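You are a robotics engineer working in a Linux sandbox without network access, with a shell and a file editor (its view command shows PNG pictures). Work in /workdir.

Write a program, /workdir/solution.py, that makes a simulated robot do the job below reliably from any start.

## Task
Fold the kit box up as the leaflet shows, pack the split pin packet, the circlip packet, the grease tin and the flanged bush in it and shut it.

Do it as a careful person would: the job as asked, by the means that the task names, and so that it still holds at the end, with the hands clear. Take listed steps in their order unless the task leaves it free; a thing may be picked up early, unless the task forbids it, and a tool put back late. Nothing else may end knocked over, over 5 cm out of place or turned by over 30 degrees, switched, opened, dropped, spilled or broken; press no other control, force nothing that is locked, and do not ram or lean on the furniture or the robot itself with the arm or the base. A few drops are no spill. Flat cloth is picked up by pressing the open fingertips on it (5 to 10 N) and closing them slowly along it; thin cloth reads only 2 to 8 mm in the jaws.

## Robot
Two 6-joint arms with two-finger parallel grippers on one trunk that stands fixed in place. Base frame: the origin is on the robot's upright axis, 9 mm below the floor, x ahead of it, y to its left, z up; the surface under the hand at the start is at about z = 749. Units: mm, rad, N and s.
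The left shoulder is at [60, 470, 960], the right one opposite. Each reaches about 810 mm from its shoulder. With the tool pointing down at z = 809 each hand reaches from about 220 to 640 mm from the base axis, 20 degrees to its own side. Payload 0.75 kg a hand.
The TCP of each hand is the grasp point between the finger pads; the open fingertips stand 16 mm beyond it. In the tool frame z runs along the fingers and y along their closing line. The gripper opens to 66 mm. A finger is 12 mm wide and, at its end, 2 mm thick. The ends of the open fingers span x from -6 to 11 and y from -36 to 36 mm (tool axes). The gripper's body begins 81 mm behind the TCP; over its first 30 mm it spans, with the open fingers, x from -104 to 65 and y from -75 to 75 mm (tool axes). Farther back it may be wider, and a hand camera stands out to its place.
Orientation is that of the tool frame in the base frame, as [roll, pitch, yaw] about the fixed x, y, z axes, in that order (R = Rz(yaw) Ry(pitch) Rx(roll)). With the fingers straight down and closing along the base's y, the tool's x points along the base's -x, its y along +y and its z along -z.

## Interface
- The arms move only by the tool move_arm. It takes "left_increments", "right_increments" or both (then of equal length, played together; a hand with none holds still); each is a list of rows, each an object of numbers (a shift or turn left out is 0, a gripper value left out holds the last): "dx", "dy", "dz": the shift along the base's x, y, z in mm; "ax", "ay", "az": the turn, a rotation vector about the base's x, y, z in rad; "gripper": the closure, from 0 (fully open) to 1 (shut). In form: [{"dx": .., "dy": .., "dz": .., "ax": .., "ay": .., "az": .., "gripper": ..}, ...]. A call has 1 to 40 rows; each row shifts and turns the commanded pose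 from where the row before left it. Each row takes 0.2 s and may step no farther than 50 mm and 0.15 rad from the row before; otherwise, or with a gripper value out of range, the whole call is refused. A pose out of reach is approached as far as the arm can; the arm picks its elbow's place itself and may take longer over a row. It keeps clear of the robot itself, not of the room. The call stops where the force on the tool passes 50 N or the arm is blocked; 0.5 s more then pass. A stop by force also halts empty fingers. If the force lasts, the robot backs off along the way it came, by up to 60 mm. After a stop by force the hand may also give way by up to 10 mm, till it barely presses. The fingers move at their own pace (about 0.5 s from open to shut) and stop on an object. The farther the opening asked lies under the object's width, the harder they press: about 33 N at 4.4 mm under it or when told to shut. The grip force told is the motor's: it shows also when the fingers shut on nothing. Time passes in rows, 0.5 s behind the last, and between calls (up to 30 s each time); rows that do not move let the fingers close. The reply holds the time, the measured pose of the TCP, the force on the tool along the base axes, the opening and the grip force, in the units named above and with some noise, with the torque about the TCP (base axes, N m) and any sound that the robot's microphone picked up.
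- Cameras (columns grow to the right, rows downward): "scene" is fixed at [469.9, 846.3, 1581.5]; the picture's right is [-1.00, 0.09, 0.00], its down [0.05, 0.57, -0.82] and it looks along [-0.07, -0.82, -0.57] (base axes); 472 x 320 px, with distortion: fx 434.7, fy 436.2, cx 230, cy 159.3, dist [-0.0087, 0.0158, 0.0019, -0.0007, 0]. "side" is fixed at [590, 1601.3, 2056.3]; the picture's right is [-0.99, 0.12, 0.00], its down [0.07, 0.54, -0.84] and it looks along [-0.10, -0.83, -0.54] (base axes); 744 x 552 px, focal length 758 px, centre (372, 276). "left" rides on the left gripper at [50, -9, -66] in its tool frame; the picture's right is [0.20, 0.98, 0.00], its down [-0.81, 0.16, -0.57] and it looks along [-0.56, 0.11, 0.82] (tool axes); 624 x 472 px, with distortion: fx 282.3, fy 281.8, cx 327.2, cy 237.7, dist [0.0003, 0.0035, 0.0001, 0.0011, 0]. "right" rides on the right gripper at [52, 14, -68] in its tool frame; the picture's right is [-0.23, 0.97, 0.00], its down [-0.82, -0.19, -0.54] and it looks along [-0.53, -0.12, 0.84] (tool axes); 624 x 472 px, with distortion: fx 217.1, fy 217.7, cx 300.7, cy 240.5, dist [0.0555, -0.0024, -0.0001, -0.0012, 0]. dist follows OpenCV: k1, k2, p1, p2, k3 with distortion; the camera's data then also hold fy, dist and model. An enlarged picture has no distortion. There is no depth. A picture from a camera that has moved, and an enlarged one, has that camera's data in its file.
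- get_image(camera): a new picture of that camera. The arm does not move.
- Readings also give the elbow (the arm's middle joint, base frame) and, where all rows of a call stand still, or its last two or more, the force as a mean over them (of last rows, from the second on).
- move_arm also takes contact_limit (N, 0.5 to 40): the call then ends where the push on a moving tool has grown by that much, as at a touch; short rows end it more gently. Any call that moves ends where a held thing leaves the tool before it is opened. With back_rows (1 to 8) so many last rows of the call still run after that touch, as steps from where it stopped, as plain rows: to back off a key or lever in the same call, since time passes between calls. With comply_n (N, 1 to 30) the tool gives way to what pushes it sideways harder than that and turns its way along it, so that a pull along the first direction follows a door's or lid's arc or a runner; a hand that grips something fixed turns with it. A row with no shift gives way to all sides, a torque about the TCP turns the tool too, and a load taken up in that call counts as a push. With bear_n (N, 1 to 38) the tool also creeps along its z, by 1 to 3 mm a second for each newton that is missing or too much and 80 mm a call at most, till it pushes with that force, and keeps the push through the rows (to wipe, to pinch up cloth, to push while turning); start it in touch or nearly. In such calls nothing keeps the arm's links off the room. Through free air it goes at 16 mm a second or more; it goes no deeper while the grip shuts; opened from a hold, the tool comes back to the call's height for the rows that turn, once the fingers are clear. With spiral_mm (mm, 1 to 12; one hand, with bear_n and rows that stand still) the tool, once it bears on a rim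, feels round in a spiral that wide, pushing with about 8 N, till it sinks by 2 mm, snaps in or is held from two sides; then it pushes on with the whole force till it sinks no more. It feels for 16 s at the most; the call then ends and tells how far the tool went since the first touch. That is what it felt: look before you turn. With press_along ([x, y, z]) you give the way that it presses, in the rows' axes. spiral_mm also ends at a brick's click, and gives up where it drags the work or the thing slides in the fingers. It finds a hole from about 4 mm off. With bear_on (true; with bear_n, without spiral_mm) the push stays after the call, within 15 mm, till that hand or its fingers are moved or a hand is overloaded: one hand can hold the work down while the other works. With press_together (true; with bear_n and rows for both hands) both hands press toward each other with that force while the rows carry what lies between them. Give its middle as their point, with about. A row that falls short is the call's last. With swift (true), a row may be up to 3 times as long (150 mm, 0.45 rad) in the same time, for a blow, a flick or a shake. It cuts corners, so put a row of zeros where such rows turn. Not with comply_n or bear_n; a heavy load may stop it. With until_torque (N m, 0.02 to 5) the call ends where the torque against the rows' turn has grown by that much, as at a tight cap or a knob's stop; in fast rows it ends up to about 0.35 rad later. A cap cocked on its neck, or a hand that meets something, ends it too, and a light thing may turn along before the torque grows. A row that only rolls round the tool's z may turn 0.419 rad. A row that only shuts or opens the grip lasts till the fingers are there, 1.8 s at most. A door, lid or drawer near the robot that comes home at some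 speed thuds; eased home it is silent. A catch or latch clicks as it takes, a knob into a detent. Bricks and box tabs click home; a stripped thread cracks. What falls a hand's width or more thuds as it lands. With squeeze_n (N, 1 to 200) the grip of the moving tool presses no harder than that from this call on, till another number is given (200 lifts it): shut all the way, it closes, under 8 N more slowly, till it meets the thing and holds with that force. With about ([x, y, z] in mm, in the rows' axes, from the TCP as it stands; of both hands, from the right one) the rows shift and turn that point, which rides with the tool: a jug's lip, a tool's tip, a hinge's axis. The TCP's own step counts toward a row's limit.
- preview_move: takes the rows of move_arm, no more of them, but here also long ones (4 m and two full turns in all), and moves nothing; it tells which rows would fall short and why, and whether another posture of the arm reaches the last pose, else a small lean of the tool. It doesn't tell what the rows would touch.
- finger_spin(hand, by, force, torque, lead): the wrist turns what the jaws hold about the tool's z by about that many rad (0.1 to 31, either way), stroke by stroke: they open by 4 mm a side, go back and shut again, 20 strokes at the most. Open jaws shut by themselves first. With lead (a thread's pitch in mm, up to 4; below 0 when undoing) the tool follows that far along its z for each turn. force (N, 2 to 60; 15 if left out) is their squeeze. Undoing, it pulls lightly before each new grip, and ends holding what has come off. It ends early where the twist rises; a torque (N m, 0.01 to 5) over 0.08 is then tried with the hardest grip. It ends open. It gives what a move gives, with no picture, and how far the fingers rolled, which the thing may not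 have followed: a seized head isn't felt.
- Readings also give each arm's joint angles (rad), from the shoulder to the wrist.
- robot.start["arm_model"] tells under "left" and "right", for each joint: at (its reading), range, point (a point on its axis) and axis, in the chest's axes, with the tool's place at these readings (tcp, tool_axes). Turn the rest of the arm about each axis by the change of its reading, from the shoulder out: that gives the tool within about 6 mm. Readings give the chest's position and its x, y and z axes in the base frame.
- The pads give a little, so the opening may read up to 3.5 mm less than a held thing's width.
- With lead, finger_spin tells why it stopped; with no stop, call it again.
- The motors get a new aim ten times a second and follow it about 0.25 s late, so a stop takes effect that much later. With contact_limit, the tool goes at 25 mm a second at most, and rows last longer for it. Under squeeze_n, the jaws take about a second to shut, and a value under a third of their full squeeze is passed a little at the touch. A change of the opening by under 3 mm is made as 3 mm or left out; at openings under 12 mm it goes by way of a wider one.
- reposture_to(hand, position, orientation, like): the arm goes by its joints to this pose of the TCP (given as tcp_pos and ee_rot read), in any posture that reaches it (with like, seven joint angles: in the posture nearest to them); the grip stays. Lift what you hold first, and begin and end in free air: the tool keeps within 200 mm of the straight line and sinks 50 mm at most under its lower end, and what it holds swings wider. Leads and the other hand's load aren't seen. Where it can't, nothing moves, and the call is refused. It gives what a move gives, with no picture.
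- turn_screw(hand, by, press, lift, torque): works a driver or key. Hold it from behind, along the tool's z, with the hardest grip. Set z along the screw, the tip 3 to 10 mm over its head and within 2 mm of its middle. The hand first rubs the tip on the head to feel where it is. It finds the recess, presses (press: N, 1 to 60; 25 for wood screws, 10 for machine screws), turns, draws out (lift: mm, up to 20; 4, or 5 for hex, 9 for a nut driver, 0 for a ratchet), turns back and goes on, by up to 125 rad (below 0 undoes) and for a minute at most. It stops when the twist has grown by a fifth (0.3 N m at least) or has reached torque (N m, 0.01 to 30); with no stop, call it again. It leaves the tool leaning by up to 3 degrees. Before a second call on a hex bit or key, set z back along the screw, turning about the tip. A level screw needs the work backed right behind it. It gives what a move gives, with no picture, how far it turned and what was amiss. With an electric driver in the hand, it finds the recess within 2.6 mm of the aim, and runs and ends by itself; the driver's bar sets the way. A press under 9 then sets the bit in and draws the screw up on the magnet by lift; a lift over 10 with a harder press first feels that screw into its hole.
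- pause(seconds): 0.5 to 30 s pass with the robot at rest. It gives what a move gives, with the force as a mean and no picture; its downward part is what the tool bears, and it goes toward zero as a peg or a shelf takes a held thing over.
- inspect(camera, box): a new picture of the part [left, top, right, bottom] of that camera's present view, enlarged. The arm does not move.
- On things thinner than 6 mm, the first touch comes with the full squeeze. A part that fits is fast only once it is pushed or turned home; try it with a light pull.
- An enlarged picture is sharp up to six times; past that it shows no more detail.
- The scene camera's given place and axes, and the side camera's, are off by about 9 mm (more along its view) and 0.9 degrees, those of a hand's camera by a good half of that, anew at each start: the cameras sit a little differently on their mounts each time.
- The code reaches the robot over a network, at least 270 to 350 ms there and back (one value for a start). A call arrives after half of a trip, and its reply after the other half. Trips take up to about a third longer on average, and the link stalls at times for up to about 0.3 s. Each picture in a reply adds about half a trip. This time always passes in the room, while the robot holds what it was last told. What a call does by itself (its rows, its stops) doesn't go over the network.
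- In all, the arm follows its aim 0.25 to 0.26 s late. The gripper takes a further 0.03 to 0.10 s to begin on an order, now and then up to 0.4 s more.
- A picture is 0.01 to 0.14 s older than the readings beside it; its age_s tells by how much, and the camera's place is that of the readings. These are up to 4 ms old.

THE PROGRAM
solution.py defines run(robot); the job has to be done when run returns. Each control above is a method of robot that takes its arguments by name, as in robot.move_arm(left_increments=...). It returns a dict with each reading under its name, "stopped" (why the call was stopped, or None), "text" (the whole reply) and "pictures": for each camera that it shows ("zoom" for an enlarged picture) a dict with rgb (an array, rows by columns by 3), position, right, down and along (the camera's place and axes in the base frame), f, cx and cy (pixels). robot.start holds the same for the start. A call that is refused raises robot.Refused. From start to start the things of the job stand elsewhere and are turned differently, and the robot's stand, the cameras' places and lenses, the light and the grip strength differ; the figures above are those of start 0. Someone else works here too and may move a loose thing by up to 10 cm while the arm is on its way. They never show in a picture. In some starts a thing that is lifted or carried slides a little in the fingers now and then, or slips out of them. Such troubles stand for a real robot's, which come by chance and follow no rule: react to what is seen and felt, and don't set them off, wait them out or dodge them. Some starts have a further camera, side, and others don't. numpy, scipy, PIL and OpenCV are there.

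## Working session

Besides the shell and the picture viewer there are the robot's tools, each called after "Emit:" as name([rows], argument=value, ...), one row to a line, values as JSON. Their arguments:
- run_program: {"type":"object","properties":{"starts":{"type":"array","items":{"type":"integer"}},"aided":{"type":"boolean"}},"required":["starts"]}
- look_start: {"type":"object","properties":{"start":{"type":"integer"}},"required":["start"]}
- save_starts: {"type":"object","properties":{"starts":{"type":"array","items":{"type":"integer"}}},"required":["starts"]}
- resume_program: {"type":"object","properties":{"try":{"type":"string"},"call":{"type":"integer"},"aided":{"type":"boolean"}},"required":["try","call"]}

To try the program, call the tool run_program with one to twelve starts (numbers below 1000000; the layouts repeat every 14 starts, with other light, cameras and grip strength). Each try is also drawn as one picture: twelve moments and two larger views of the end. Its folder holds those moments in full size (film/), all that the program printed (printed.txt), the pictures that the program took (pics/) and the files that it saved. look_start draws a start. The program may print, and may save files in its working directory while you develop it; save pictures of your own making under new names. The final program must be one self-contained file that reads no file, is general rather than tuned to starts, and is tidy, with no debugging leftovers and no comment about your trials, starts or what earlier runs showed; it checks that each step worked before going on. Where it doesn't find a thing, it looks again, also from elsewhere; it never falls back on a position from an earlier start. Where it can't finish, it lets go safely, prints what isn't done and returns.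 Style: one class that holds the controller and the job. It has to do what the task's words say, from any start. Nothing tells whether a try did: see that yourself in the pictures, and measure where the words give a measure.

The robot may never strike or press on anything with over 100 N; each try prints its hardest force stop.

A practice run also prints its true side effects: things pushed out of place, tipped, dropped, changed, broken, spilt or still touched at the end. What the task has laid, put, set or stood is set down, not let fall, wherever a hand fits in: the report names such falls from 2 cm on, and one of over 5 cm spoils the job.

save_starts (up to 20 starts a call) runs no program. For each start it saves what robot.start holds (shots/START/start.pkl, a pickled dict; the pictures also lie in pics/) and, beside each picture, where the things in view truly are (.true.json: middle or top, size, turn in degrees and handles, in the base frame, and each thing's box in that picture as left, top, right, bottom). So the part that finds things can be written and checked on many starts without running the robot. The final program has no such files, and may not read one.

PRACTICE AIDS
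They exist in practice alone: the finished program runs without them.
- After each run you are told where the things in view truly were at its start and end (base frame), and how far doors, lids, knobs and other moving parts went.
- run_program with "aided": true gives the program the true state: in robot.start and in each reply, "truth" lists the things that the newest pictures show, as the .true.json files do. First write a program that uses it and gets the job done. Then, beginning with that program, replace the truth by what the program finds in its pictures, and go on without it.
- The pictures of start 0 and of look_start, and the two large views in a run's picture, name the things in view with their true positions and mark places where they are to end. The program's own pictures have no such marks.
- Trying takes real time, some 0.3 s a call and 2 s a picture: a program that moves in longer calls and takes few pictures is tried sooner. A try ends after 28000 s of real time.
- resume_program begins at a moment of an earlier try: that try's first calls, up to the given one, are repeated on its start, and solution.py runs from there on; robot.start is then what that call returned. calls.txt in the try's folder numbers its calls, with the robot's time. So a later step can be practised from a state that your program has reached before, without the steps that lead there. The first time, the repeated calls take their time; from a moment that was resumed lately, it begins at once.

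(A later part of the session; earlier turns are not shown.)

```bash
cd /workdir; cat solution.py; ls runs | tail -15; wc -l dev/*.py
```

```text
import sys,os;sys.path[:0]=['/workdir/dev']
from dbg import *
@guarded
def run(robot):
    s=X(Spy(robot));s.most=4
    if int(os.getcwd().split('start')[-1]) in (189,193,195): s.fixed.pop('side',0)
    s.survey(); s.anchor(); s.go()
083_start189
083_start193
083_start195
084_start161
084_start163
084_start165
084_start167
084_start168
084_start171
084_start173
084_start177
084_start180
084_start189
084_start193
084_start195
   658 dev/core.py
   132 dev/dbg.py
    67 dev/flat.py
  1243 dev/job.py
    57 dev/kin.py
   206 dev/see.py
  2363 total
```

```bash
cd /workdir; sed -n 1,420p dev/job.py
```

```text
from see import *

RIGHT, LEFT = 'right', 'left'
FRONT = ('front', 'top', 'inner')
NOTHING = np.zeros((0, 3))
HOOK = 44
LOCKED = {'front': 90, 'top': 86, 'inner': 94, ('side', 1): 89, ('side', -1): 89, ('front ear', 1): 90, ('front ear', -1): 90}
PINCHED = {'front': 90, 'top': 68, 'inner': 111, ('front ear', 1): 90, ('front ear', -1): 90}
SLOTS = (0, 32), (0, -23), (-54, 5), (54, 5)


def ray(angle):
    return np.array([np.cos(rad(angle)), 0, np.sin(rad(angle))])


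def held(point, lean=0, flip=1, slant=0):
    """Fingertips at a point, closing along x, leaning toward x and slanting toward y (degrees)."""
    return pose(ry(rad(lean)) @ rx(rad(-slant)) @ np.c_[flip * EY, flip * EX, -EZ], point)


def raised(tip, height):
    return pose(place=(0, 0, height)) @ tip


def backed(tip, way):
    return tip @ pose(place=(0, 0, -way))


def ranked(*choices):
    """All combinations of the choices, each a dict of value and cost, the cheapest first."""
    return sorted(((sum(c[v] for c, v in zip(choices, values)), values) for values in itertools.product(*choices)),
                  key=lambda entry: entry[0])


def costs(values, rate=0, best=0):
    return {value: rate * abs(value - best) if rate else 0 for value in values}


FLIPS = costs((1, -1))


class Job(See):
    things = np.zeros((0, 3))
    spare, attempt = 18, 0

    def crease(self, name, along=0, fold=None):
        """A frame on a crease: x runs out over the flat panel, z stands on its parent's inner face."""
        parent, point, axis, _ = PANELS[name]
        out = np.cross(EZ, axis)
        return (self.box @ self.frames({**self.fold, **(fold or {})})[parent]
                @ pose(np.c_[out, -axis, EZ], np.r_[point, CARD / 2] + along * np.abs(axis)))

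    def pointing(self, hand, place, lean, swivel, roll):
        """The tool's axes when it leans toward its own shoulder, or `swivel` degrees off that way."""
        bearing = np.arctan2(*(self.shoulder[hand] - place)[1::-1]) + rad(swivel)
        return rz(bearing) @ ry(rad(lean)) @ rz(rad(roll - swivel)) @ rx(np.pi)

    # ------------------------------------------------------------------ room

    def arm_cloud(self, hand, q=None, width=None):
        _, points, tool = self.chain(hand, (self.goal[hand] if q is None else q) + self.zero[hand])
        finger = FINGER + (self.width[hand] if width is None else width) / 2 * EY
        return np.concatenate([put(tool, np.r_[SHELL, finger, finger * [1, -1, 1]]),
                               *(spot + BALL for spot in np.linspace(points[2], points[3], 8))])

    def card_cloud(self, without=(), fold=None):
        frames = self.frames({**self.fold, **(fold or {})})
        cloud = np.concatenate([
            put(frames[name], lattice([*zip(np.min(panel[3], 0), np.max(panel[3], 0)), (1.5, 1.5)], 12))
            for name, panel in PANELS.items() if name not in without])
        return put(self.box, cloud[cloud[:, 2] > 9])

    def room(self, hand, q, width, rigid, card):
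        """What an arm's posture has to spare, in about mm, and what limits it."""
        rooms = dict(limits=60 * min(*(q - LOW), *(HIGH - q)) - 2, wrist=60 * (q[4] - .15))
        if min(rooms.values()) > -1:
            _, points, tool = self.chain(hand, q + self.zero[hand])
            finger = FINGER + width / 2 * EY
            shell = put(tool, np.concatenate([SHELL, finger, finger * [1, -1, 1]]))
            height = shell[:, 2] - self.box[2, 3]
            rooms.update(platform=np.maximum(shell[:, 0] - 185, shell[:, 2] - 845).min(),
                         bench=min(2 * (height[:len(SHELL)].min() - 3), 10 * (height.min() + 4)))
        rooms = {name: min(value, 4 * value) for name, value in rooms.items()}
        for name, cloud, margin in (('thing', rigid, 8), ('card', card, -3)):
            if len(cloud) and min(rooms.values()) > -4:
                way = unit(points[3] - points[2])
                along = np.clip((cloud - points[2]) @ way, 0, FOREARM)
                gap = norm(cloud - points[2] - along[:, None] * way, axis=1).min() - 34
                local = (cloud - tool[:3, 3]) @ tool[:3, :3]
                local = local[(np.abs(local - (-19, 0, -105)) < (115, 105, 150)).all(1)]
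                if len(local):
                    outside = np.maximum(BLOCKS[:, None, :, 0] - local, local - BLOCKS[:, None, :, 1])
                    local[:, 1] = np.abs(local[:, 1]) - width / 2
                    gap = min(gap, (norm(np.maximum(outside, 0), axis=2) + np.minimum(outside.max(2), 0)).min(),
                              (local @ FINGER_FACES[:, :3].T + FINGER_FACES[:, 3]).max(1).min())
                rooms[name] = gap - margin
        return min((value, name) for name, value in rooms.items())

    def mind_platform(self, folds):
        """The card's points on its way through these folds, which must stay clear of the robot's platform."""
        sweep = np.concatenate([self.card_cloud(fold=fold) for fold in folds])
        gap = sweep[:, 0].min() - PLATFORM[:, 0].max() + 6
        if gap < -4:
            raise RuntimeError('the card would meet the platform')
        self.spare = min(self.spare, gap)
        return sweep

    def check_grip(self, hand, low, high):
        if not self.dry and not low < self.now[hand + '_gripper_width'] < high:
            raise RuntimeError(f'the {hand} hand has no hold')

    def postures(self, hand, tips, q=None):
        for tip in tips:
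            q = self.joints_for(hand, tip, q)
            yield q

    def choose(self, hand, path, options, width=OPEN, rigid=None, card=(), need=-4):
        """The option whose path has the most room for its cost; `rigid` may hold a cloud for each of its poses."""
        rigid = self.arm_cloud(OTHER[hand]) if rigid is None else rigid
        clouds = [np.r_[self.things, cloud] for cloud in (rigid if isinstance(rigid, list) else [rigid])]
        if self.attempt:
            extras = np.random.default_rng(self.attempt).uniform(0, 2, len(options))
            options = sorted(((cost + extra, option) for (cost, option), extra in zip(options, extras)), key=lambda entry: entry[0])
        best, found = -np.inf, None
        why = {}  # dev
        for cost, option in options:
            least = (18, '')
            if least[0] - cost <= best:
                break
            for q, cloud in zip(self.postures(hand, path(*option)), itertools.cycle(clouds)):
                least = min(least, self.room(hand, q, width, cloud, card))
                if least[0] <= max(best + cost, need):
                    why[least[1]] = why.get(least[1], 0) + 1  # dev
                    break
            else:
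                best, found, note = least[0] - cost, option, least
        if found is None:
            self.note(why)
            raise RuntimeError(f'the {hand} hand has no room')
        self.note('choose', hand[0], found, note[1], round(note[0]))
        self.spare = min(self.spare, note[0])
        return found

    def reach(self, hand, tip, width, height=40):
        """Goes up, across and down to a fingertip pose, clear of everything."""
        rigid, card = np.r_[self.things, self.arm_cloud(OTHER[hand])], self.card_cloud()
        here, last = self.wanted(hand), self.joints_for(hand, tip, None)
        best, tips, rigid = -np.inf, None, np.r_[rigid, card]
        for cost, (level, detour) in ranked(costs((70, 100, 140, 190, 250), .017), costs((0, .5, 1), 4)):
            if 12 - cost <= best:
                break
            level += self.box[2, 3]
            up, over = raised(here, max(level - here[2, 3], 0)), raised(tip, max(level - tip[2, 3], height))
            a, b = self.joints_for(hand, up, self.goal[hand]), self.joints_for(hand, over, last)
            shares = np.linspace(0, 1, 13)[:, None]
            across = a + shares * (b - a) + 4 * detour * shares * (1 - shares) * (self.rest[hand] - (a + b) / 2)
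            least = min(12, *(self.room(hand, q, OPEN, rigid, ())[0] for q in across))
            if least > -5 and least - cost > best:
                best, tips = least - cost, [up] + [self.tip_at(hand, q) for q in across[1:]]
        if tips is None:
            raise RuntimeError(f'the {hand} hand has no free way')
        self.move(hand, *tips, speed=170, push=(0, 0, 0), width=(self.width[hand], width))
        self.move(hand, tip, speed=70)
        self.settle(hand)

    def away(self, hand):
        self.reach(hand, self.tip_at(hand, self.rest[hand]), self.width[hand], 0)

    def lift(self, hand, height=60):
        self.move(hand, raised(self.wanted(hand), 4), speed=20, push=(0, 0, 0), free=False)
        self.move(hand, raised(self.wanted(hand), height))

    def swept(self, hand, tips, width):
        return np.concatenate([self.arm_cloud(hand, q, width) for q in self.postures(hand, tips)])

    def stand(self, hand, spots, width, rigid=None, card=None):
        """Where the fingertips can stand on the flat card; open, they stand level."""
        def path(spot, lean, swivel, roll):
            place = put(self.box, (*spot, CARD))
            axes = self.pointing(hand, place, lean, swivel, roll + swivel)
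            tip = pose(axes, place + (5 * abs(axes[2, 0]) + 2 * abs(axes[2, 1])) * EZ)
            return [tip, raised(tip, 35), raised(tip, 70)]
        options = ranked(spots, costs((0, 15, 25, 35, 45, 55), .1), costs(range(-90, 91, 30), .02),
                         costs((0, 180) if width else (-135, -90, -45, 0, 45, 90, 135), .01))
        return path(*self.choose(hand, path, options, width, rigid, self.card_cloud() if card is None else card))[0]

    def press(self, hand, tip, width, force=14):
        self.reach(hand, raised(tip, 6), width)
        self.move(hand, tip, speed=15, push=(0, 0, -force))
        self.ease(hand)

    def ease(self, hand, most=33):
        if not self.dry and self.now[hand + '_force'][2] > most + 2:
            self.move(hand, push=self.push[hand] * most / self.now[hand + '_force'][2])

    def shift(self, target):
        spots = {(x, y): norm((x, y - 40)) / 20 for x in (-40, 0, 40) for y in (0, 40, 95, 150)}
        tip = self.stand(RIGHT, spots, OPEN)
        end = target @ inv(self.box) @ tip
        self.press(RIGHT, tip, OPEN)
        way = unit(end[:3, 3] - tip[:3, 3])
        self.move(RIGHT, push=4 * way - 14 * EZ)
        self.move(RIGHT, end, speed=30)
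        self.tell('dragged', RIGHT)
        self.move(RIGHT, pose(place=(self.tip(RIGHT) - end)[:3, 3] * [1, 1, 0]) @ end, speed=30, push=-14 * EZ)
        self.lift(RIGHT)
        self.look(place=target)

    # ------------------------------------------------------------------ flat panels

    def span(self, name, foot, lean, width, flip, along, slant):
        """One fingertip stands on a panel's parent; the other lies farther out, raised by the lean."""
        low = CARD / 2 + 5 * abs(np.sin(rad(slant))) * np.cos(rad(lean)) + 2 * np.sin(rad(max(lean, 0)))
        return self.crease(name, along) @ held(np.array([foot, 0, low]) + width / 2 * ray(lean), -lean, flip, slant)

    def catch(self, name, length, foot, way):
        """Stands astride a flat panel and takes its edge off the bench; the inner finger has to bear on the card."""
        leans = ((-2.3, -1.7, -1.1), (-3, -2.2, -1.4), (-1.6, -1.2, -.8))[self.attempt % 3]
        downs = [self.span(name, foot, lean, length - foot, *way) for lean in leans]
        self.squeeze = 200
        self.reach(RIGHT, raised(downs[0], 5), OPEN)
        for down in downs:
            if self.pressing(RIGHT):
                self.move(RIGHT, raised(down, 6), speed=20, push=(0, 0, 0), free=False)
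                self.move(RIGHT, width=OPEN, free=False)
            self.move(RIGHT, down, speed=10, push=-12 * EZ)
            self.tell('down', RIGHT)
            self.move(RIGHT, width=length - foot - 2)
            self.move(RIGHT, push=-24 * EZ)
            self.tell('caught', RIGHT)
            if self.dry or self.now['right_grasp_force'] > 1.5:
                break
        self.ease(RIGHT, 30)
        push, self.squeeze = 1.08 * self.push[RIGHT] - 4 * self.crease(name)[:3, 0], (11, 16, 14)[self.attempt % 3]
        self.move(RIGHT, self.span(name, foot, 2, length - foot, *way), speed=4, push=push, width=length)
        self.tell('raised', RIGHT)
        return push

    def prise(self, name, length, alongs, top=36):
        """Raises a flat panel by its edge: one finger stands on its parent, the other draws the edge in."""
        foot = length - 58

        def path(*way):
            return [self.span(name, foot, lean, 58 + foot * lean / 90, *way) for lean in np.linspace(0, top, 6)]
        way = self.choose(RIGHT, path, ranked(FLIPS, alongs, costs(range(-20, 21, 10), .2)), card=self.card_cloud([name]))
        tips, push, raised_by = path(*way), self.catch(name, length, foot, way), 0
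        for self.squeeze, part in ((self.squeeze, tips[1:3]), (8, tips[3:])):
            self.move(RIGHT, *part, speed=20, push=push, width=length)
            self.tell('prised', RIGHT)
            raised_by += 11.5 * (self.dry or self.now['right_grasp_force'] > 2.5)
        back = [self.span(name, foot, lean, OPEN - 2, *way) for lean in (*np.linspace(top, 20, 4), 0)]
        self.move(RIGHT, push=-8 * EZ)
        self.move(RIGHT, tips[-1], back[0], speed=7, width=(length - foot / 2, OPEN), push=-3 * EZ)
        self.move(RIGHT, *back[1:-1], speed=30)
        self.move(RIGHT, raised(back[-2], 8), speed=20, push=(0, 0, 0))
        self.move(RIGHT, raised(back[-1], 50))
        self.look({name: raised_by})

    def bend(self, name, length, final, alongs, then=()):
        """Takes a half raised panel by its faces and turns it about its crease."""
        angle = self.fold[name]
        depth = min(17, length * np.sin(rad(angle)) - 3)

        def closing(now, flip, along, slant, lean):
            skew = rad(90 - now - lean)
            width = depth * np.tan(skew) + CARD / np.cos(skew)
            point = length * ray(now) - depth * ray(90 - lean) - (width / 2 - 1) * ray(-lean)
            return self.crease(name, along) @ held(point, lean, flip, slant), width

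        def turning(fold, flip, along, slant):
            return self.crease(name, along, fold) @ held((length - depth) * ray(fold[name]), 90 - fold[name], flip, slant)

        def path(*way):
            folds = [{name: now} for now in np.linspace(90 - way[3], final, 7)] + list(then)
            return [closing(angle, *way)[0]] + [turning(fold, *way[:3]) for fold in folds]
        way = self.choose(RIGHT, path, ranked(FLIPS, alongs, costs(range(-30, 31, 10), .2), costs((10, 5, 0), .2, 10)), 20,
                          card=self.card_cloud([key for key, panel in PANELS.items() if name in (key, panel[0])]))
        tips, widths = zip(*[closing(now, *way) for now in np.linspace(angle, 90 - way[3], 6)])
        self.squeeze = 30
        self.reach(RIGHT, tips[0], min(widths[0] + 20, OPEN))
        self.move(RIGHT, width=0, free=False)
        self.move(RIGHT, *tips[:2], speed=8, free=False)
        self.move(RIGHT, *tips[2:], speed=15, free=False)
        self.tell('pinched', RIGHT)
        self.check_grip(RIGHT, .9, 9)
        self.move(RIGHT, *path(*way)[2:8], speed=20, free=False)
        self.tell('bent', RIGHT)
        return way[:3], length - depth

    def overfold(self, name, way, radius, angle):
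        """Sets the lower finger down on the floor; the opening then tells how far the upper one bends the panel."""
        point = radius * ray(angle) + CARD / 2 * ray(angle - 90)
        width = (point[2] - CARD) / np.sin(rad(48))
        self.squeeze = 200
        self.move(RIGHT, self.span(name, (point - width * ray(48))[0], 48, width, *way), speed=10, push=-13 * EZ, width=width)
        self.tell('over', RIGHT)

    def let_back(self, name, way, radius, rest, also=()):
        flip, along, slant = way
        tips = [self.crease(name, along) @ held(radius * ray(now), 90 - now, flip, slant) for now in np.linspace(132, rest, 5)]
        self.wait(5)
        self.move(RIGHT, tips[0], speed=12, push=(0, 0, 0), free=False)
        self.move(RIGHT, *tips[1:], speed=25, free=False)
        self.move(RIGHT, width=30, free=False)
        self.move(RIGHT, backed(self.wanted(RIGHT), 45))
        self.look({name: rest, **dict(also)})

    def fold_side(self, name):
        """A side is bent so far that it springs back to upright; its ears give way outward meanwhile."""
        alongs = costs((-45, -20, 0, 20, 45), .05)
        self.mind_platform([{name: 25}, {name: 138}])
        self.clear(LEFT)
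        if self.fold[name] < 15:
            self.prise(name, 49.2, alongs)
        if self.fold[name] >= 15:
            way, radius = self.bend(name, 49.2, 138, alongs)
            self.overfold(name, way, radius, 153)
            self.let_back(name, way, radius, 89, {(ear, name[1]): -20 for ear in ('front ear', 'back ear')})

    # ------------------------------------------------------------------ one hand holds, one pushes

    def pressing(self, hand):
        return self.push[hand][2] < -5

    def clear(self, hand):
        if self.pressing(hand):
            self.lift(hand)
        if np.abs(self.goal[hand] - self.rest[hand]).max() > .05:
            self.away(hand)

    def pair(self, hand, path, options, width, rigid, card, partner):
        """A way for one hand, and what `partner` chooses for the other beside it."""
        spare, plans = self.spare, []
        while len(plans) < 6 and all(plan[0] < 8 for plan in plans):
            self.spare, way = 18, None
            try:
                way = self.choose(hand, path, options, width, rigid, card)
                other = partner([self.arm_cloud(hand, q, width) for q in self.postures(hand, path(*way))])
                plans.append((self.spare, way, other))
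            except RuntimeError:
                plans += [(-np.inf, None, None)] * (2 if way else 6)
            options = [option for option in options if option[1] != way]
        least, way, other = max(plans, key=lambda plan: plan[0])
        self.spare = min(spare, least)
        if way is None:
            raise RuntimeError('the hands have no room')
        return way, other

    def team_up(self, hand, path, options, width, spots, moving, folds, stance=0, later=NOTHING):
        """Chooses a way for one hand, and sets the other on the card where it is out of that way."""
        holder, card = OTHER[hand], self.card_cloud(moving)
        sweep = self.mind_platform(folds)
        if self.pressing(holder) and self.room(holder, self.goal[holder], stance, (), sweep)[0] > 0:
            with contextlib.suppress(RuntimeError):
                return self.choose(hand, path, options, width, None, card, 5)
        way, stand = self.pair(hand, path, options, width, later, card,
                               lambda clouds: self.stand(holder, spots, stance, np.concatenate(clouds), sweep))
        self.clear(hand)
        if self.pressing(holder):
            self.lift(holder)
        self.press(holder, stand, stance, 25 if stance else 14)
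        return way

    def fold_ear(self, name):
        side, start = ('side', name[1]), max(self.fold[name], self.fold[name] / 3)
        folds = [{name: angle, side: np.interp(angle, (0, 90), (min(self.fold[side] + 6, 88), 87))}
                 for angle in np.linspace(start, 138, 9)]

        def path(flip, radius, slant):
            tips = [self.crease(name, 4 * name[1], fold) @ pose(ry(-rad(fold[name]))) for fold in folds]
            up = np.sign(tips[0][2, 1])
            grip = pose(rz(up * rad(slant)) @ np.c_[flip * up * EX, flip * EZ, -up * EY], radius * EX)
            tips = [tip @ grip for tip in tips]
            return [raised(tips[0], 50)] + tips + [raised(tips[5], 50)]
        corner = self.crease(name)[:3, 3]
        spots = {(x, y): max(0, 220 - norm(put(self.box, (x, y, 0)) - corner)) / 40
                 for x in (-80, -40, 0, 40, 80) for y in (-160, -100, -40, 30)}
        options = ranked(FLIPS, costs((40, 32), .3, 40), costs((0, 10, 20, 30), .12))
        tips = path(*self.team_up(RIGHT, path, options, 20, spots, [name, side], folds[::2]))[1:-1]
        self.squeeze = 30
        self.reach(RIGHT, tips[0], 40 - min(start, 0))
        self.move(RIGHT, width=0, free=False)
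        self.check_grip(RIGHT, .9, 9)
        self.move(RIGHT, *tips[1:], speed=35, free=False)
        self.tell('ear', RIGHT)
        self.wait(4)
        self.move(RIGHT, *tips[-2:4:-1], speed=35, free=False)
        self.move(RIGHT, width=30, free=False)
        self.move(RIGHT, raised(self.wanted(RIGHT), 50))
        self.look({name: 80})

    def start_front(self):
        """Creases the front wall's top first: the right hand prises the edge up, the left sweeps it over."""
        points = 49.2 * EX + [(95, 0, 50), (59, 0, 9), (40, 0, 7), (31, 0, 20), (22, 0, 33), 41 * ray(64), 42 * ray(74)]

        def sweep(along, lean, slant, twist):
            return [self.crease('front', along) @ pose(rz(rad(twist)), point) @ held(-15 * ray(-lean), lean, 1, slant) for point in points]

        def hold(*way):
            return [self.span('top', -6, lean, width, *way) for lean, width in ((0, 60), (10, 59.4), (19, 58.8), (21, OPEN), (36, OPEN))]

        def partner(clouds):
            options = ranked(costs((-85, -60), .05, -85), costs((30, 40, 45, 50, 55), .2, 40), costs(range(-40, 21, 10), .1),
                             costs(range(-45, 16, 15), .1))
            return self.choose(LEFT, sweep, options, 30, [np.concatenate(clouds[::2]), *[np.r_[clouds[2], clouds[4]]] * 2, *clouds[4:] * 4], card)
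        card = self.card_cloud(FRONT)
        self.mind_platform([{'top': 25, 'inner': 10}])
        options = ranked(FLIPS, costs((0, 25), .08, 25), costs(range(-10, 21, 10), .15))
        right, left = self.pair(RIGHT, hold, options, OPEN, NOTHING, card, partner)
        self.clear(RIGHT)
        if self.pressing(LEFT):
            self.lift(LEFT)
        self.reach(LEFT, sweep(*left)[0], 30, 0)
        push, self.squeeze = self.catch('top', 54.1, -6, right), 11
        self.move(RIGHT, *hold(*right)[1:3], speed=20, push=push, width=54)
        self.tell('prised', RIGHT)
        if not self.dry and self.now['right_grasp_force'] < 2.5 and self.fold['top'] + self.fold['inner'] < 10:
            raise RuntimeError('the edge did not come up')
        self.box = self.box @ pose(place=EY * (self.box[:3, 1] @ (self.tip(RIGHT) - self.wanted(RIGHT))[:3, 3]))
        tips = sweep(*left)
```

Emit:
run_program(starts=[161,165,167,168,171,173,177,180,193,195], aided=true)

```text
start 161: the program ran to its end; ended at 1635 s after 757 calls; force stops 0; side effects: none; picture: runs/085_start161/film.png
truly, at the start (base frame, mm): kit box middle [355.0, -266.0, 735.0], turned -106.0 degrees; split pin packet middle [442.0, 47.0, 747.0], turned -49.0 degrees; kit box inside top [356.0, -266.0, 736.0], turned -106.0 degrees; circlip packet middle [422.0, -54.0, 746.0], turned -52.0 degrees; grease tin middle [349.0, 63.0, 746.0], turned 75.0 degrees; flanged bush middle [318.0, -21.0, 747.0], turned -143.0 degrees; kit box front wall middle [262.0, -239.0, 735.0], turned to -0.0 degrees (shut 90.0, open 0.0); kit box wall top middle [235.0, -232.0, 735.0], turned to -0.0 degrees (shut 90.0, open 0.0); kit box left side middle [389.0, -144.0, 735.0], turned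 to 0.0 degrees (shut 90.0, open 0.0); kit box back wall middle [447.0, -292.0, 735.0], turned to -0.0 degrees (shut 90.0, open 0.0); kit box inner wall middle [209.0, -224.0, 735.0], turned to -0.0 degrees (shut 90.0, open 0.0); kit box left front ear middle [295.0, -118.0, 735.0], turned to -0.0 degrees (shut 90.0, open 0.0); kit box right side middle [320.0, -387.0, 735.0], turned to 0.0 degrees (shut 90.0, open 0.0); kit box right front ear middle [227.0, -360.0, 735.0], turned to -0.0 degrees (shut 90.0, open 0.0); kit box left back ear middle [481.0, -170.0, 735.0], turned to 0.0 degrees (shut 90.0, open 0.0); service kit tray middle [393.0, 4.0, 740.0], turned -103.0 degrees
truly, at the end (base frame, mm): kit box middle [330.0, -228.0, 735.0], turned -129.0 degrees; split pin packet middle [296.0, -275.0, 746.0], turned 142.0 degrees; kit box inside top [332.0, -229.0, 736.0], turned -129.0 degrees; circlip packet middle [366.0, -192.0, 745.0], turned -33.0 degrees; grease tin middle [313.0, -218.0, 745.0], turned 151.0 degrees; flanged bush middle [350.0, -250.0, 746.0], turned 54.0 degrees; kit box right back ear middle [336.0, -329.0, 760.0], turned to 89.5 degrees (shut 90.0, open 0.0); kit box right lid wing middle [273.0, -305.0, 767.0], turned to 95.9 degrees (shut 90.0, open 0.0); kit box lid middle [336.0, -233.0, 785.0], turned to 91.8 degrees (shut 90.0, open 0.0); kit box back wall middle [387.0, -274.0, 760.0], turned to 87.4 degrees (shut 90.0, open 0.0); kit box right side middle [266.0, -307.0, 760.0], turned to 89.1 degrees (shut 90.0, open 0.0); kit box wall top middle [277.0, -185.0, 785.0], turned to 75.6 degrees (shut 90.0, open 0.0); kit box right front ear middle [231.0, -241.0, 760.0], turned to 89.6 degrees (shut 90.0, open 0.0); kit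 box left back ear middle [430.0, -214.0, 760.0], turned to 89.4 degrees (shut 90.0, open 0.0); kit box lid flap middle [284.0, -190.0, 766.0], turned to 87.8 degrees (shut 90.0, open 0.0); kit box inner wall middle [280.0, -188.0, 762.0], turned to 103.3 degrees (shut 90.0, open 0.0)
truly, parts that move: kit box front wall turns from 90 (shut) to 0 (open) degrees: -0 at the start, -0.2 to 91.7 on the way, 89.6 at the end; kit box wall top turns from 90 (shut) to 0 (open) degrees: -0 at the start, -0.2 to 80 on the way, 75.6 at the end; kit box left side turns from 90 (shut) to 0 (open) degrees: 0 at the start, 0 to 143.7 on the way, 89.1 at the end; kit box back wall turns from 90 (shut) to 0 (open) degrees: -0 at the start, -0.8 to 90.5 on the way, 87.4 at the end; kit box inner wall turns from 90 (shut) to 0 (open) degrees: -0 at the start, -0.1 to 117 on the way, 103.3 at the end; kit box left front ear turns from 90 (shut) to 0 (open) degrees: -0 at the start, -21.1 to 137.7 on the way, 89.6 at the end; kit box right side turns from 90 (shut) to 0 (open) degrees: 0 at the start, 0 to 145.5 on the way, 89.1 at the end; kit box right front ear turns from 90 (shut) to 0 (open) degrees: -0 at the start, -25.9 to 137.3 on the way, 89.6 at the end
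DONE {'Rbe': 90, 'Rw': 96, 'lid': 92, 'back': 87, 'Rs': 89, 'top': 76, 'Rfe': 90, 'Lbe': 89, 'flap': 88, 'inner': 103}

start 165: the program ran to its end; ended at 1853 s after 847 calls; force stops 0; side effects: none; picture: runs/085_start165/film.png
truly, at the start (base frame, mm): kit box middle [343.0, -208.0, 732.0], turned -101.0 degrees; split pin packet middle [404.0, 72.0, 742.0], turned 59.0 degrees; kit box inside top [345.0, -208.0, 733.0], turned -101.0 degrees; circlip packet middle [377.0, -19.0, 744.0], turned -24.0 degrees; grease tin middle [310.0, 96.0, 743.0], turned 131.0 degrees; flanged bush middle [276.0, 2.0, 743.0], turned 149.0 degrees; service kit tray middle [333.0, 54.0, 737.0], turned -103.0 degrees; kit box left side middle [366.0, -84.0, 732.0], turned to 0.0 degrees (shut 90.0, open 0.0); kit box back wall middle [438.0, -226.0, 732.0], turned to -0.0 degrees (shut 90.0, open 0.0); kit box front wall middle [248.0, -190.0, 732.0], turned to -0.0 degrees (shut 90.0, open 0.0); kit box left front ear middle [271.0, -66.0, 732.0], turned to -0.0 degrees (shut 90.0, open 0.0); kit box left back ear middle [460.0, -102.0, 732.0], turned to 0.0 degrees (shut 90.0, open 0.0); kit box right side middle [320.0, -332.0, 732.0], turned to 0.0 degrees (shut 90.0, open 0.0); kit box wall top middle [221.0, -185.0, 732.0], turned to -0.0 degrees (shut 90.0, open 0.0); kit box right back ear middle [414.0, -350.0, 732.0], turned to 0.0 degrees (shut 90.0, open 0.0); kit box right front ear middle [224.0, -314.0, 732.0], turned to -0.0 degrees (shut 90.0, open 0.0)
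truly, at the end (base frame, mm): kit box middle [311.0, -190.0, 732.0], turned -145.0 degrees; split pin packet middle [274.0, -234.0, 741.0], turned 132.0 degrees; kit box inside top [312.0, -192.0, 733.0], turned -145.0 degrees; circlip packet middle [356.0, -164.0, 743.0], turned 125.0 degrees; grease tin middle [302.0, -178.0, 743.0], turned -180.0 degrees; kit box right back ear middle [290.0, -289.0, 756.0], turned to 89.4 degrees (shut 90.0, open 0.0); kit box back wall middle [353.0, -250.0, 756.0], turned to 87.5 degrees (shut 90.0, open 0.0); kit box right lid wing middle [236.0, -249.0, 762.0], turned to 96.6 degrees (shut 90.0, open 0.0); kit box lid middle [315.0, -196.0, 780.0], turned to 92.9 degrees (shut 90.0, open 0.0); kit box right side middle [228.0, -249.0, 756.0], turned to 89.4 degrees (shut 90.0, open 0.0); kit box left back ear middle [412.0, -203.0, 756.0], turned to 89.4 degrees (shut 90.0, open 0.0); kit box leaflet middle [725.0, -371.0, 863.0], turned -115.0 degrees; kit box left lid wing middle [391.0, -139.0, 762.0], turned to 98.5 degrees (shut 90.0, open 0.0)
truly, parts that move: kit box left side turns from 90 (shut) to 0 (open) degrees: 0 at the start, 0 to 146.8 on the way, 89.4 at the end; kit box back wall turns from 90 (shut) to 0 (open) degrees: -0 at the start, -1.4 to 90.5 on the way, 87.5 at the end; kit box front wall turns from 90 (shut) to 0 (open) degrees: -0 at the start, -0.3 to 91.8 on the way, 89.4 at the end; kit box left front ear turns from 90 (shut) to 0 (open) degrees: -0 at the start, -27.9 to 133.9 on the way, 89.6 at the end; kit box left back ear turns from 90 (shut) to 0 (open) degrees: 0 at the start, -27.9 to 138 on the way, 89.4 at the end; kit box right side turns from 90 (shut) to 0 (open) degrees: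 0 at the start, 0 to 146.5 on the way, 89.4 at the end; kit box wall top turns from 90 (shut) to 0 (open) degrees: -0 at the start, -0.1 to 98.2 on the way, 90.9 at the end; kit box right back ear turns from 90 (shut) to 0 (open) degrees: 0 at the start, -27.9 to 137.5 on the way, 89.4 at the end
pack part 1 of 4: the part is not in the fingers
pack part 1 of 4: the part is not in the fingers
DONE {'Rbe': 89, 'back': 88, 'Rw': 97, 'lid': 93, 'Rs': 89, 'Lbe': 89, 'Lw': 98}

start 167: the program ran to its end; ended at 1052 s after 437 calls; force stops 0; side effects: none; picture: runs/085_start167/film.png
truly, at the start (base frame, mm): kit box middle [362.0, -285.0, 732.0], turned -101.0 degrees; split pin packet middle [444.0, 26.0, 744.0], turned -66.0 degrees; kit box inside top [364.0, -285.0, 733.0], turned -101.0 degrees; circlip packet middle [462.0, -73.0, 743.0], turned 149.0 degrees; grease tin middle [371.0, 33.0, 743.0], turned -152.0 degrees; flanged bush middle [349.0, -57.0, 743.0], turned -143.0 degrees; service kit tray middle [405.0, -4.0, 737.0], turned -95.0 degrees; kit box left front ear middle [292.0, -142.0, 732.0], turned to -0.0 degrees (shut 90.0, open 0.0); kit box left side middle [387.0, -161.0, 732.0], turned to 0.0 degrees (shut 90.0, open 0.0); kit box back wall middle [457.0, -304.0, 732.0], turned to -0.0 degrees (shut 90.0, open 0.0); kit box right back ear middle [431.0, -427.0, 732.0], turned to 0.0 degrees (shut 90.0, open 0.0); kit box right side middle [337.0, -408.0, 732.0], turned to 0.0 degrees (shut 90.0, open 0.0); kit box lid middle [546.0, -322.0, 732.0], turned to 0.0 degrees (shut 90.0, open 0.0); kit box front wall middle [268.0, -265.0, 732.0], turned to -0.0 degrees (shut 90.0, open 0.0); kit box left back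 ear middle [481.0, -180.0, 732.0], turned to 0.0 degrees (shut 90.0, open 0.0); kit box right lid wing middle [526.0, -436.0, 732.0], turned to 0.0 degrees (shut 90.0, open 0.0)
truly, at the end (base frame, mm): kit box middle [356.0, -338.0, 732.0], turned -151.0 degrees; split pin packet middle [444.0, 26.0, 744.0], turned -66.0 degrees; kit box inside top [357.0, -340.0, 733.0], turned -151.0 degrees; circlip packet middle [462.0, -72.0, 743.0], turned 149.0 degrees; grease tin middle [371.0, 33.0, 743.0], turned -152.0 degrees; flanged bush middle [349.0, -57.0, 743.0], turned -143.0 degrees; kit box inner wall middle [283.0, -207.0, 742.0], turned to -0.4 degrees (shut 90.0, open 0.0); kit box wall top middle [296.0, -230.0, 733.0], turned to 19.7 degrees (shut 90.0, open 0.0); kit box front wall middle [309.0, -254.0, 732.0], turned to -0.0 degrees (shut 90.0, open 0.0); kit box right front ear middle [252.0, -312.0, 761.0], turned to 80.1 degrees (shut 90.0, open 0.0); kit box left front ear middle [392.0, -233.0, 764.0], turned to 77.7 degrees (shut 90.0, open 0.0); service kit tray middle [405.0, -3.0, 737.0], turned -95.0 degrees; kit box right side middle [263.0, -390.0, 756.0], turned to 79.2 degrees (shut 90.0, open 0.0); kit box left side middle [452.0, -285.0, 755.0], turned to 71.4 degrees (shut 90.0, open 0.0); kit box right back ear middle [322.0, -441.0, 761.0], turned to 78.5 degrees (shut 90.0, open 0.0); kit box left back ear middle [464.0, -362.0, 763.0], turned to 80.0 degrees (shut 90.0, open 0.0)
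truly, parts that move: kit box left front ear turns from 90 (shut) to 0 (open) degrees: -0 at the start, -0.7 to 135.2 on the way, 77.7 at the end; kit box left side turns from 90 (shut) to 0 (open) degrees: 0 at the start, 0 to 135.8 on the way, 71.4 at the end; kit box back wall turns from 90 (shut) to 0 (open) degrees: -0 at the start, -0.5 to 0.5 on the way, -0 at the end; kit box right back ear turns from 90 (shut) to 0 (open) degrees: 0 at the start, -5.6 to 136.5 on the way, 78.5 at the end; kit box right side turns from 90 (shut) to 0 (open) degrees: 0 at the start, 0 to 137.2 on the way, 79.2 at the end; kit box lid turns from 90 (shut) to 0 (open) degrees: 0 at the start, 0 to 0.1 on the way, 0 at the end; kit box front wall turns from 90 (shut) to 0 (open) degrees: -0 at the start, -0.3 to 0.3 on the way, -0 at the end; kit box left back ear turns from 90 (shut) to 0 (open) degrees: 0 at the start, -1.1 to 139.1 on the way, 80 at the end
ERROR SystemError('enough') [('run', 7), ('go', 128), ('work', 1191), ('begin', 126)]

start 168: the program ran to its end; ended at 1694 s after 797 calls; force stops 0; side effects: none; picture: runs/085_start168/film.png
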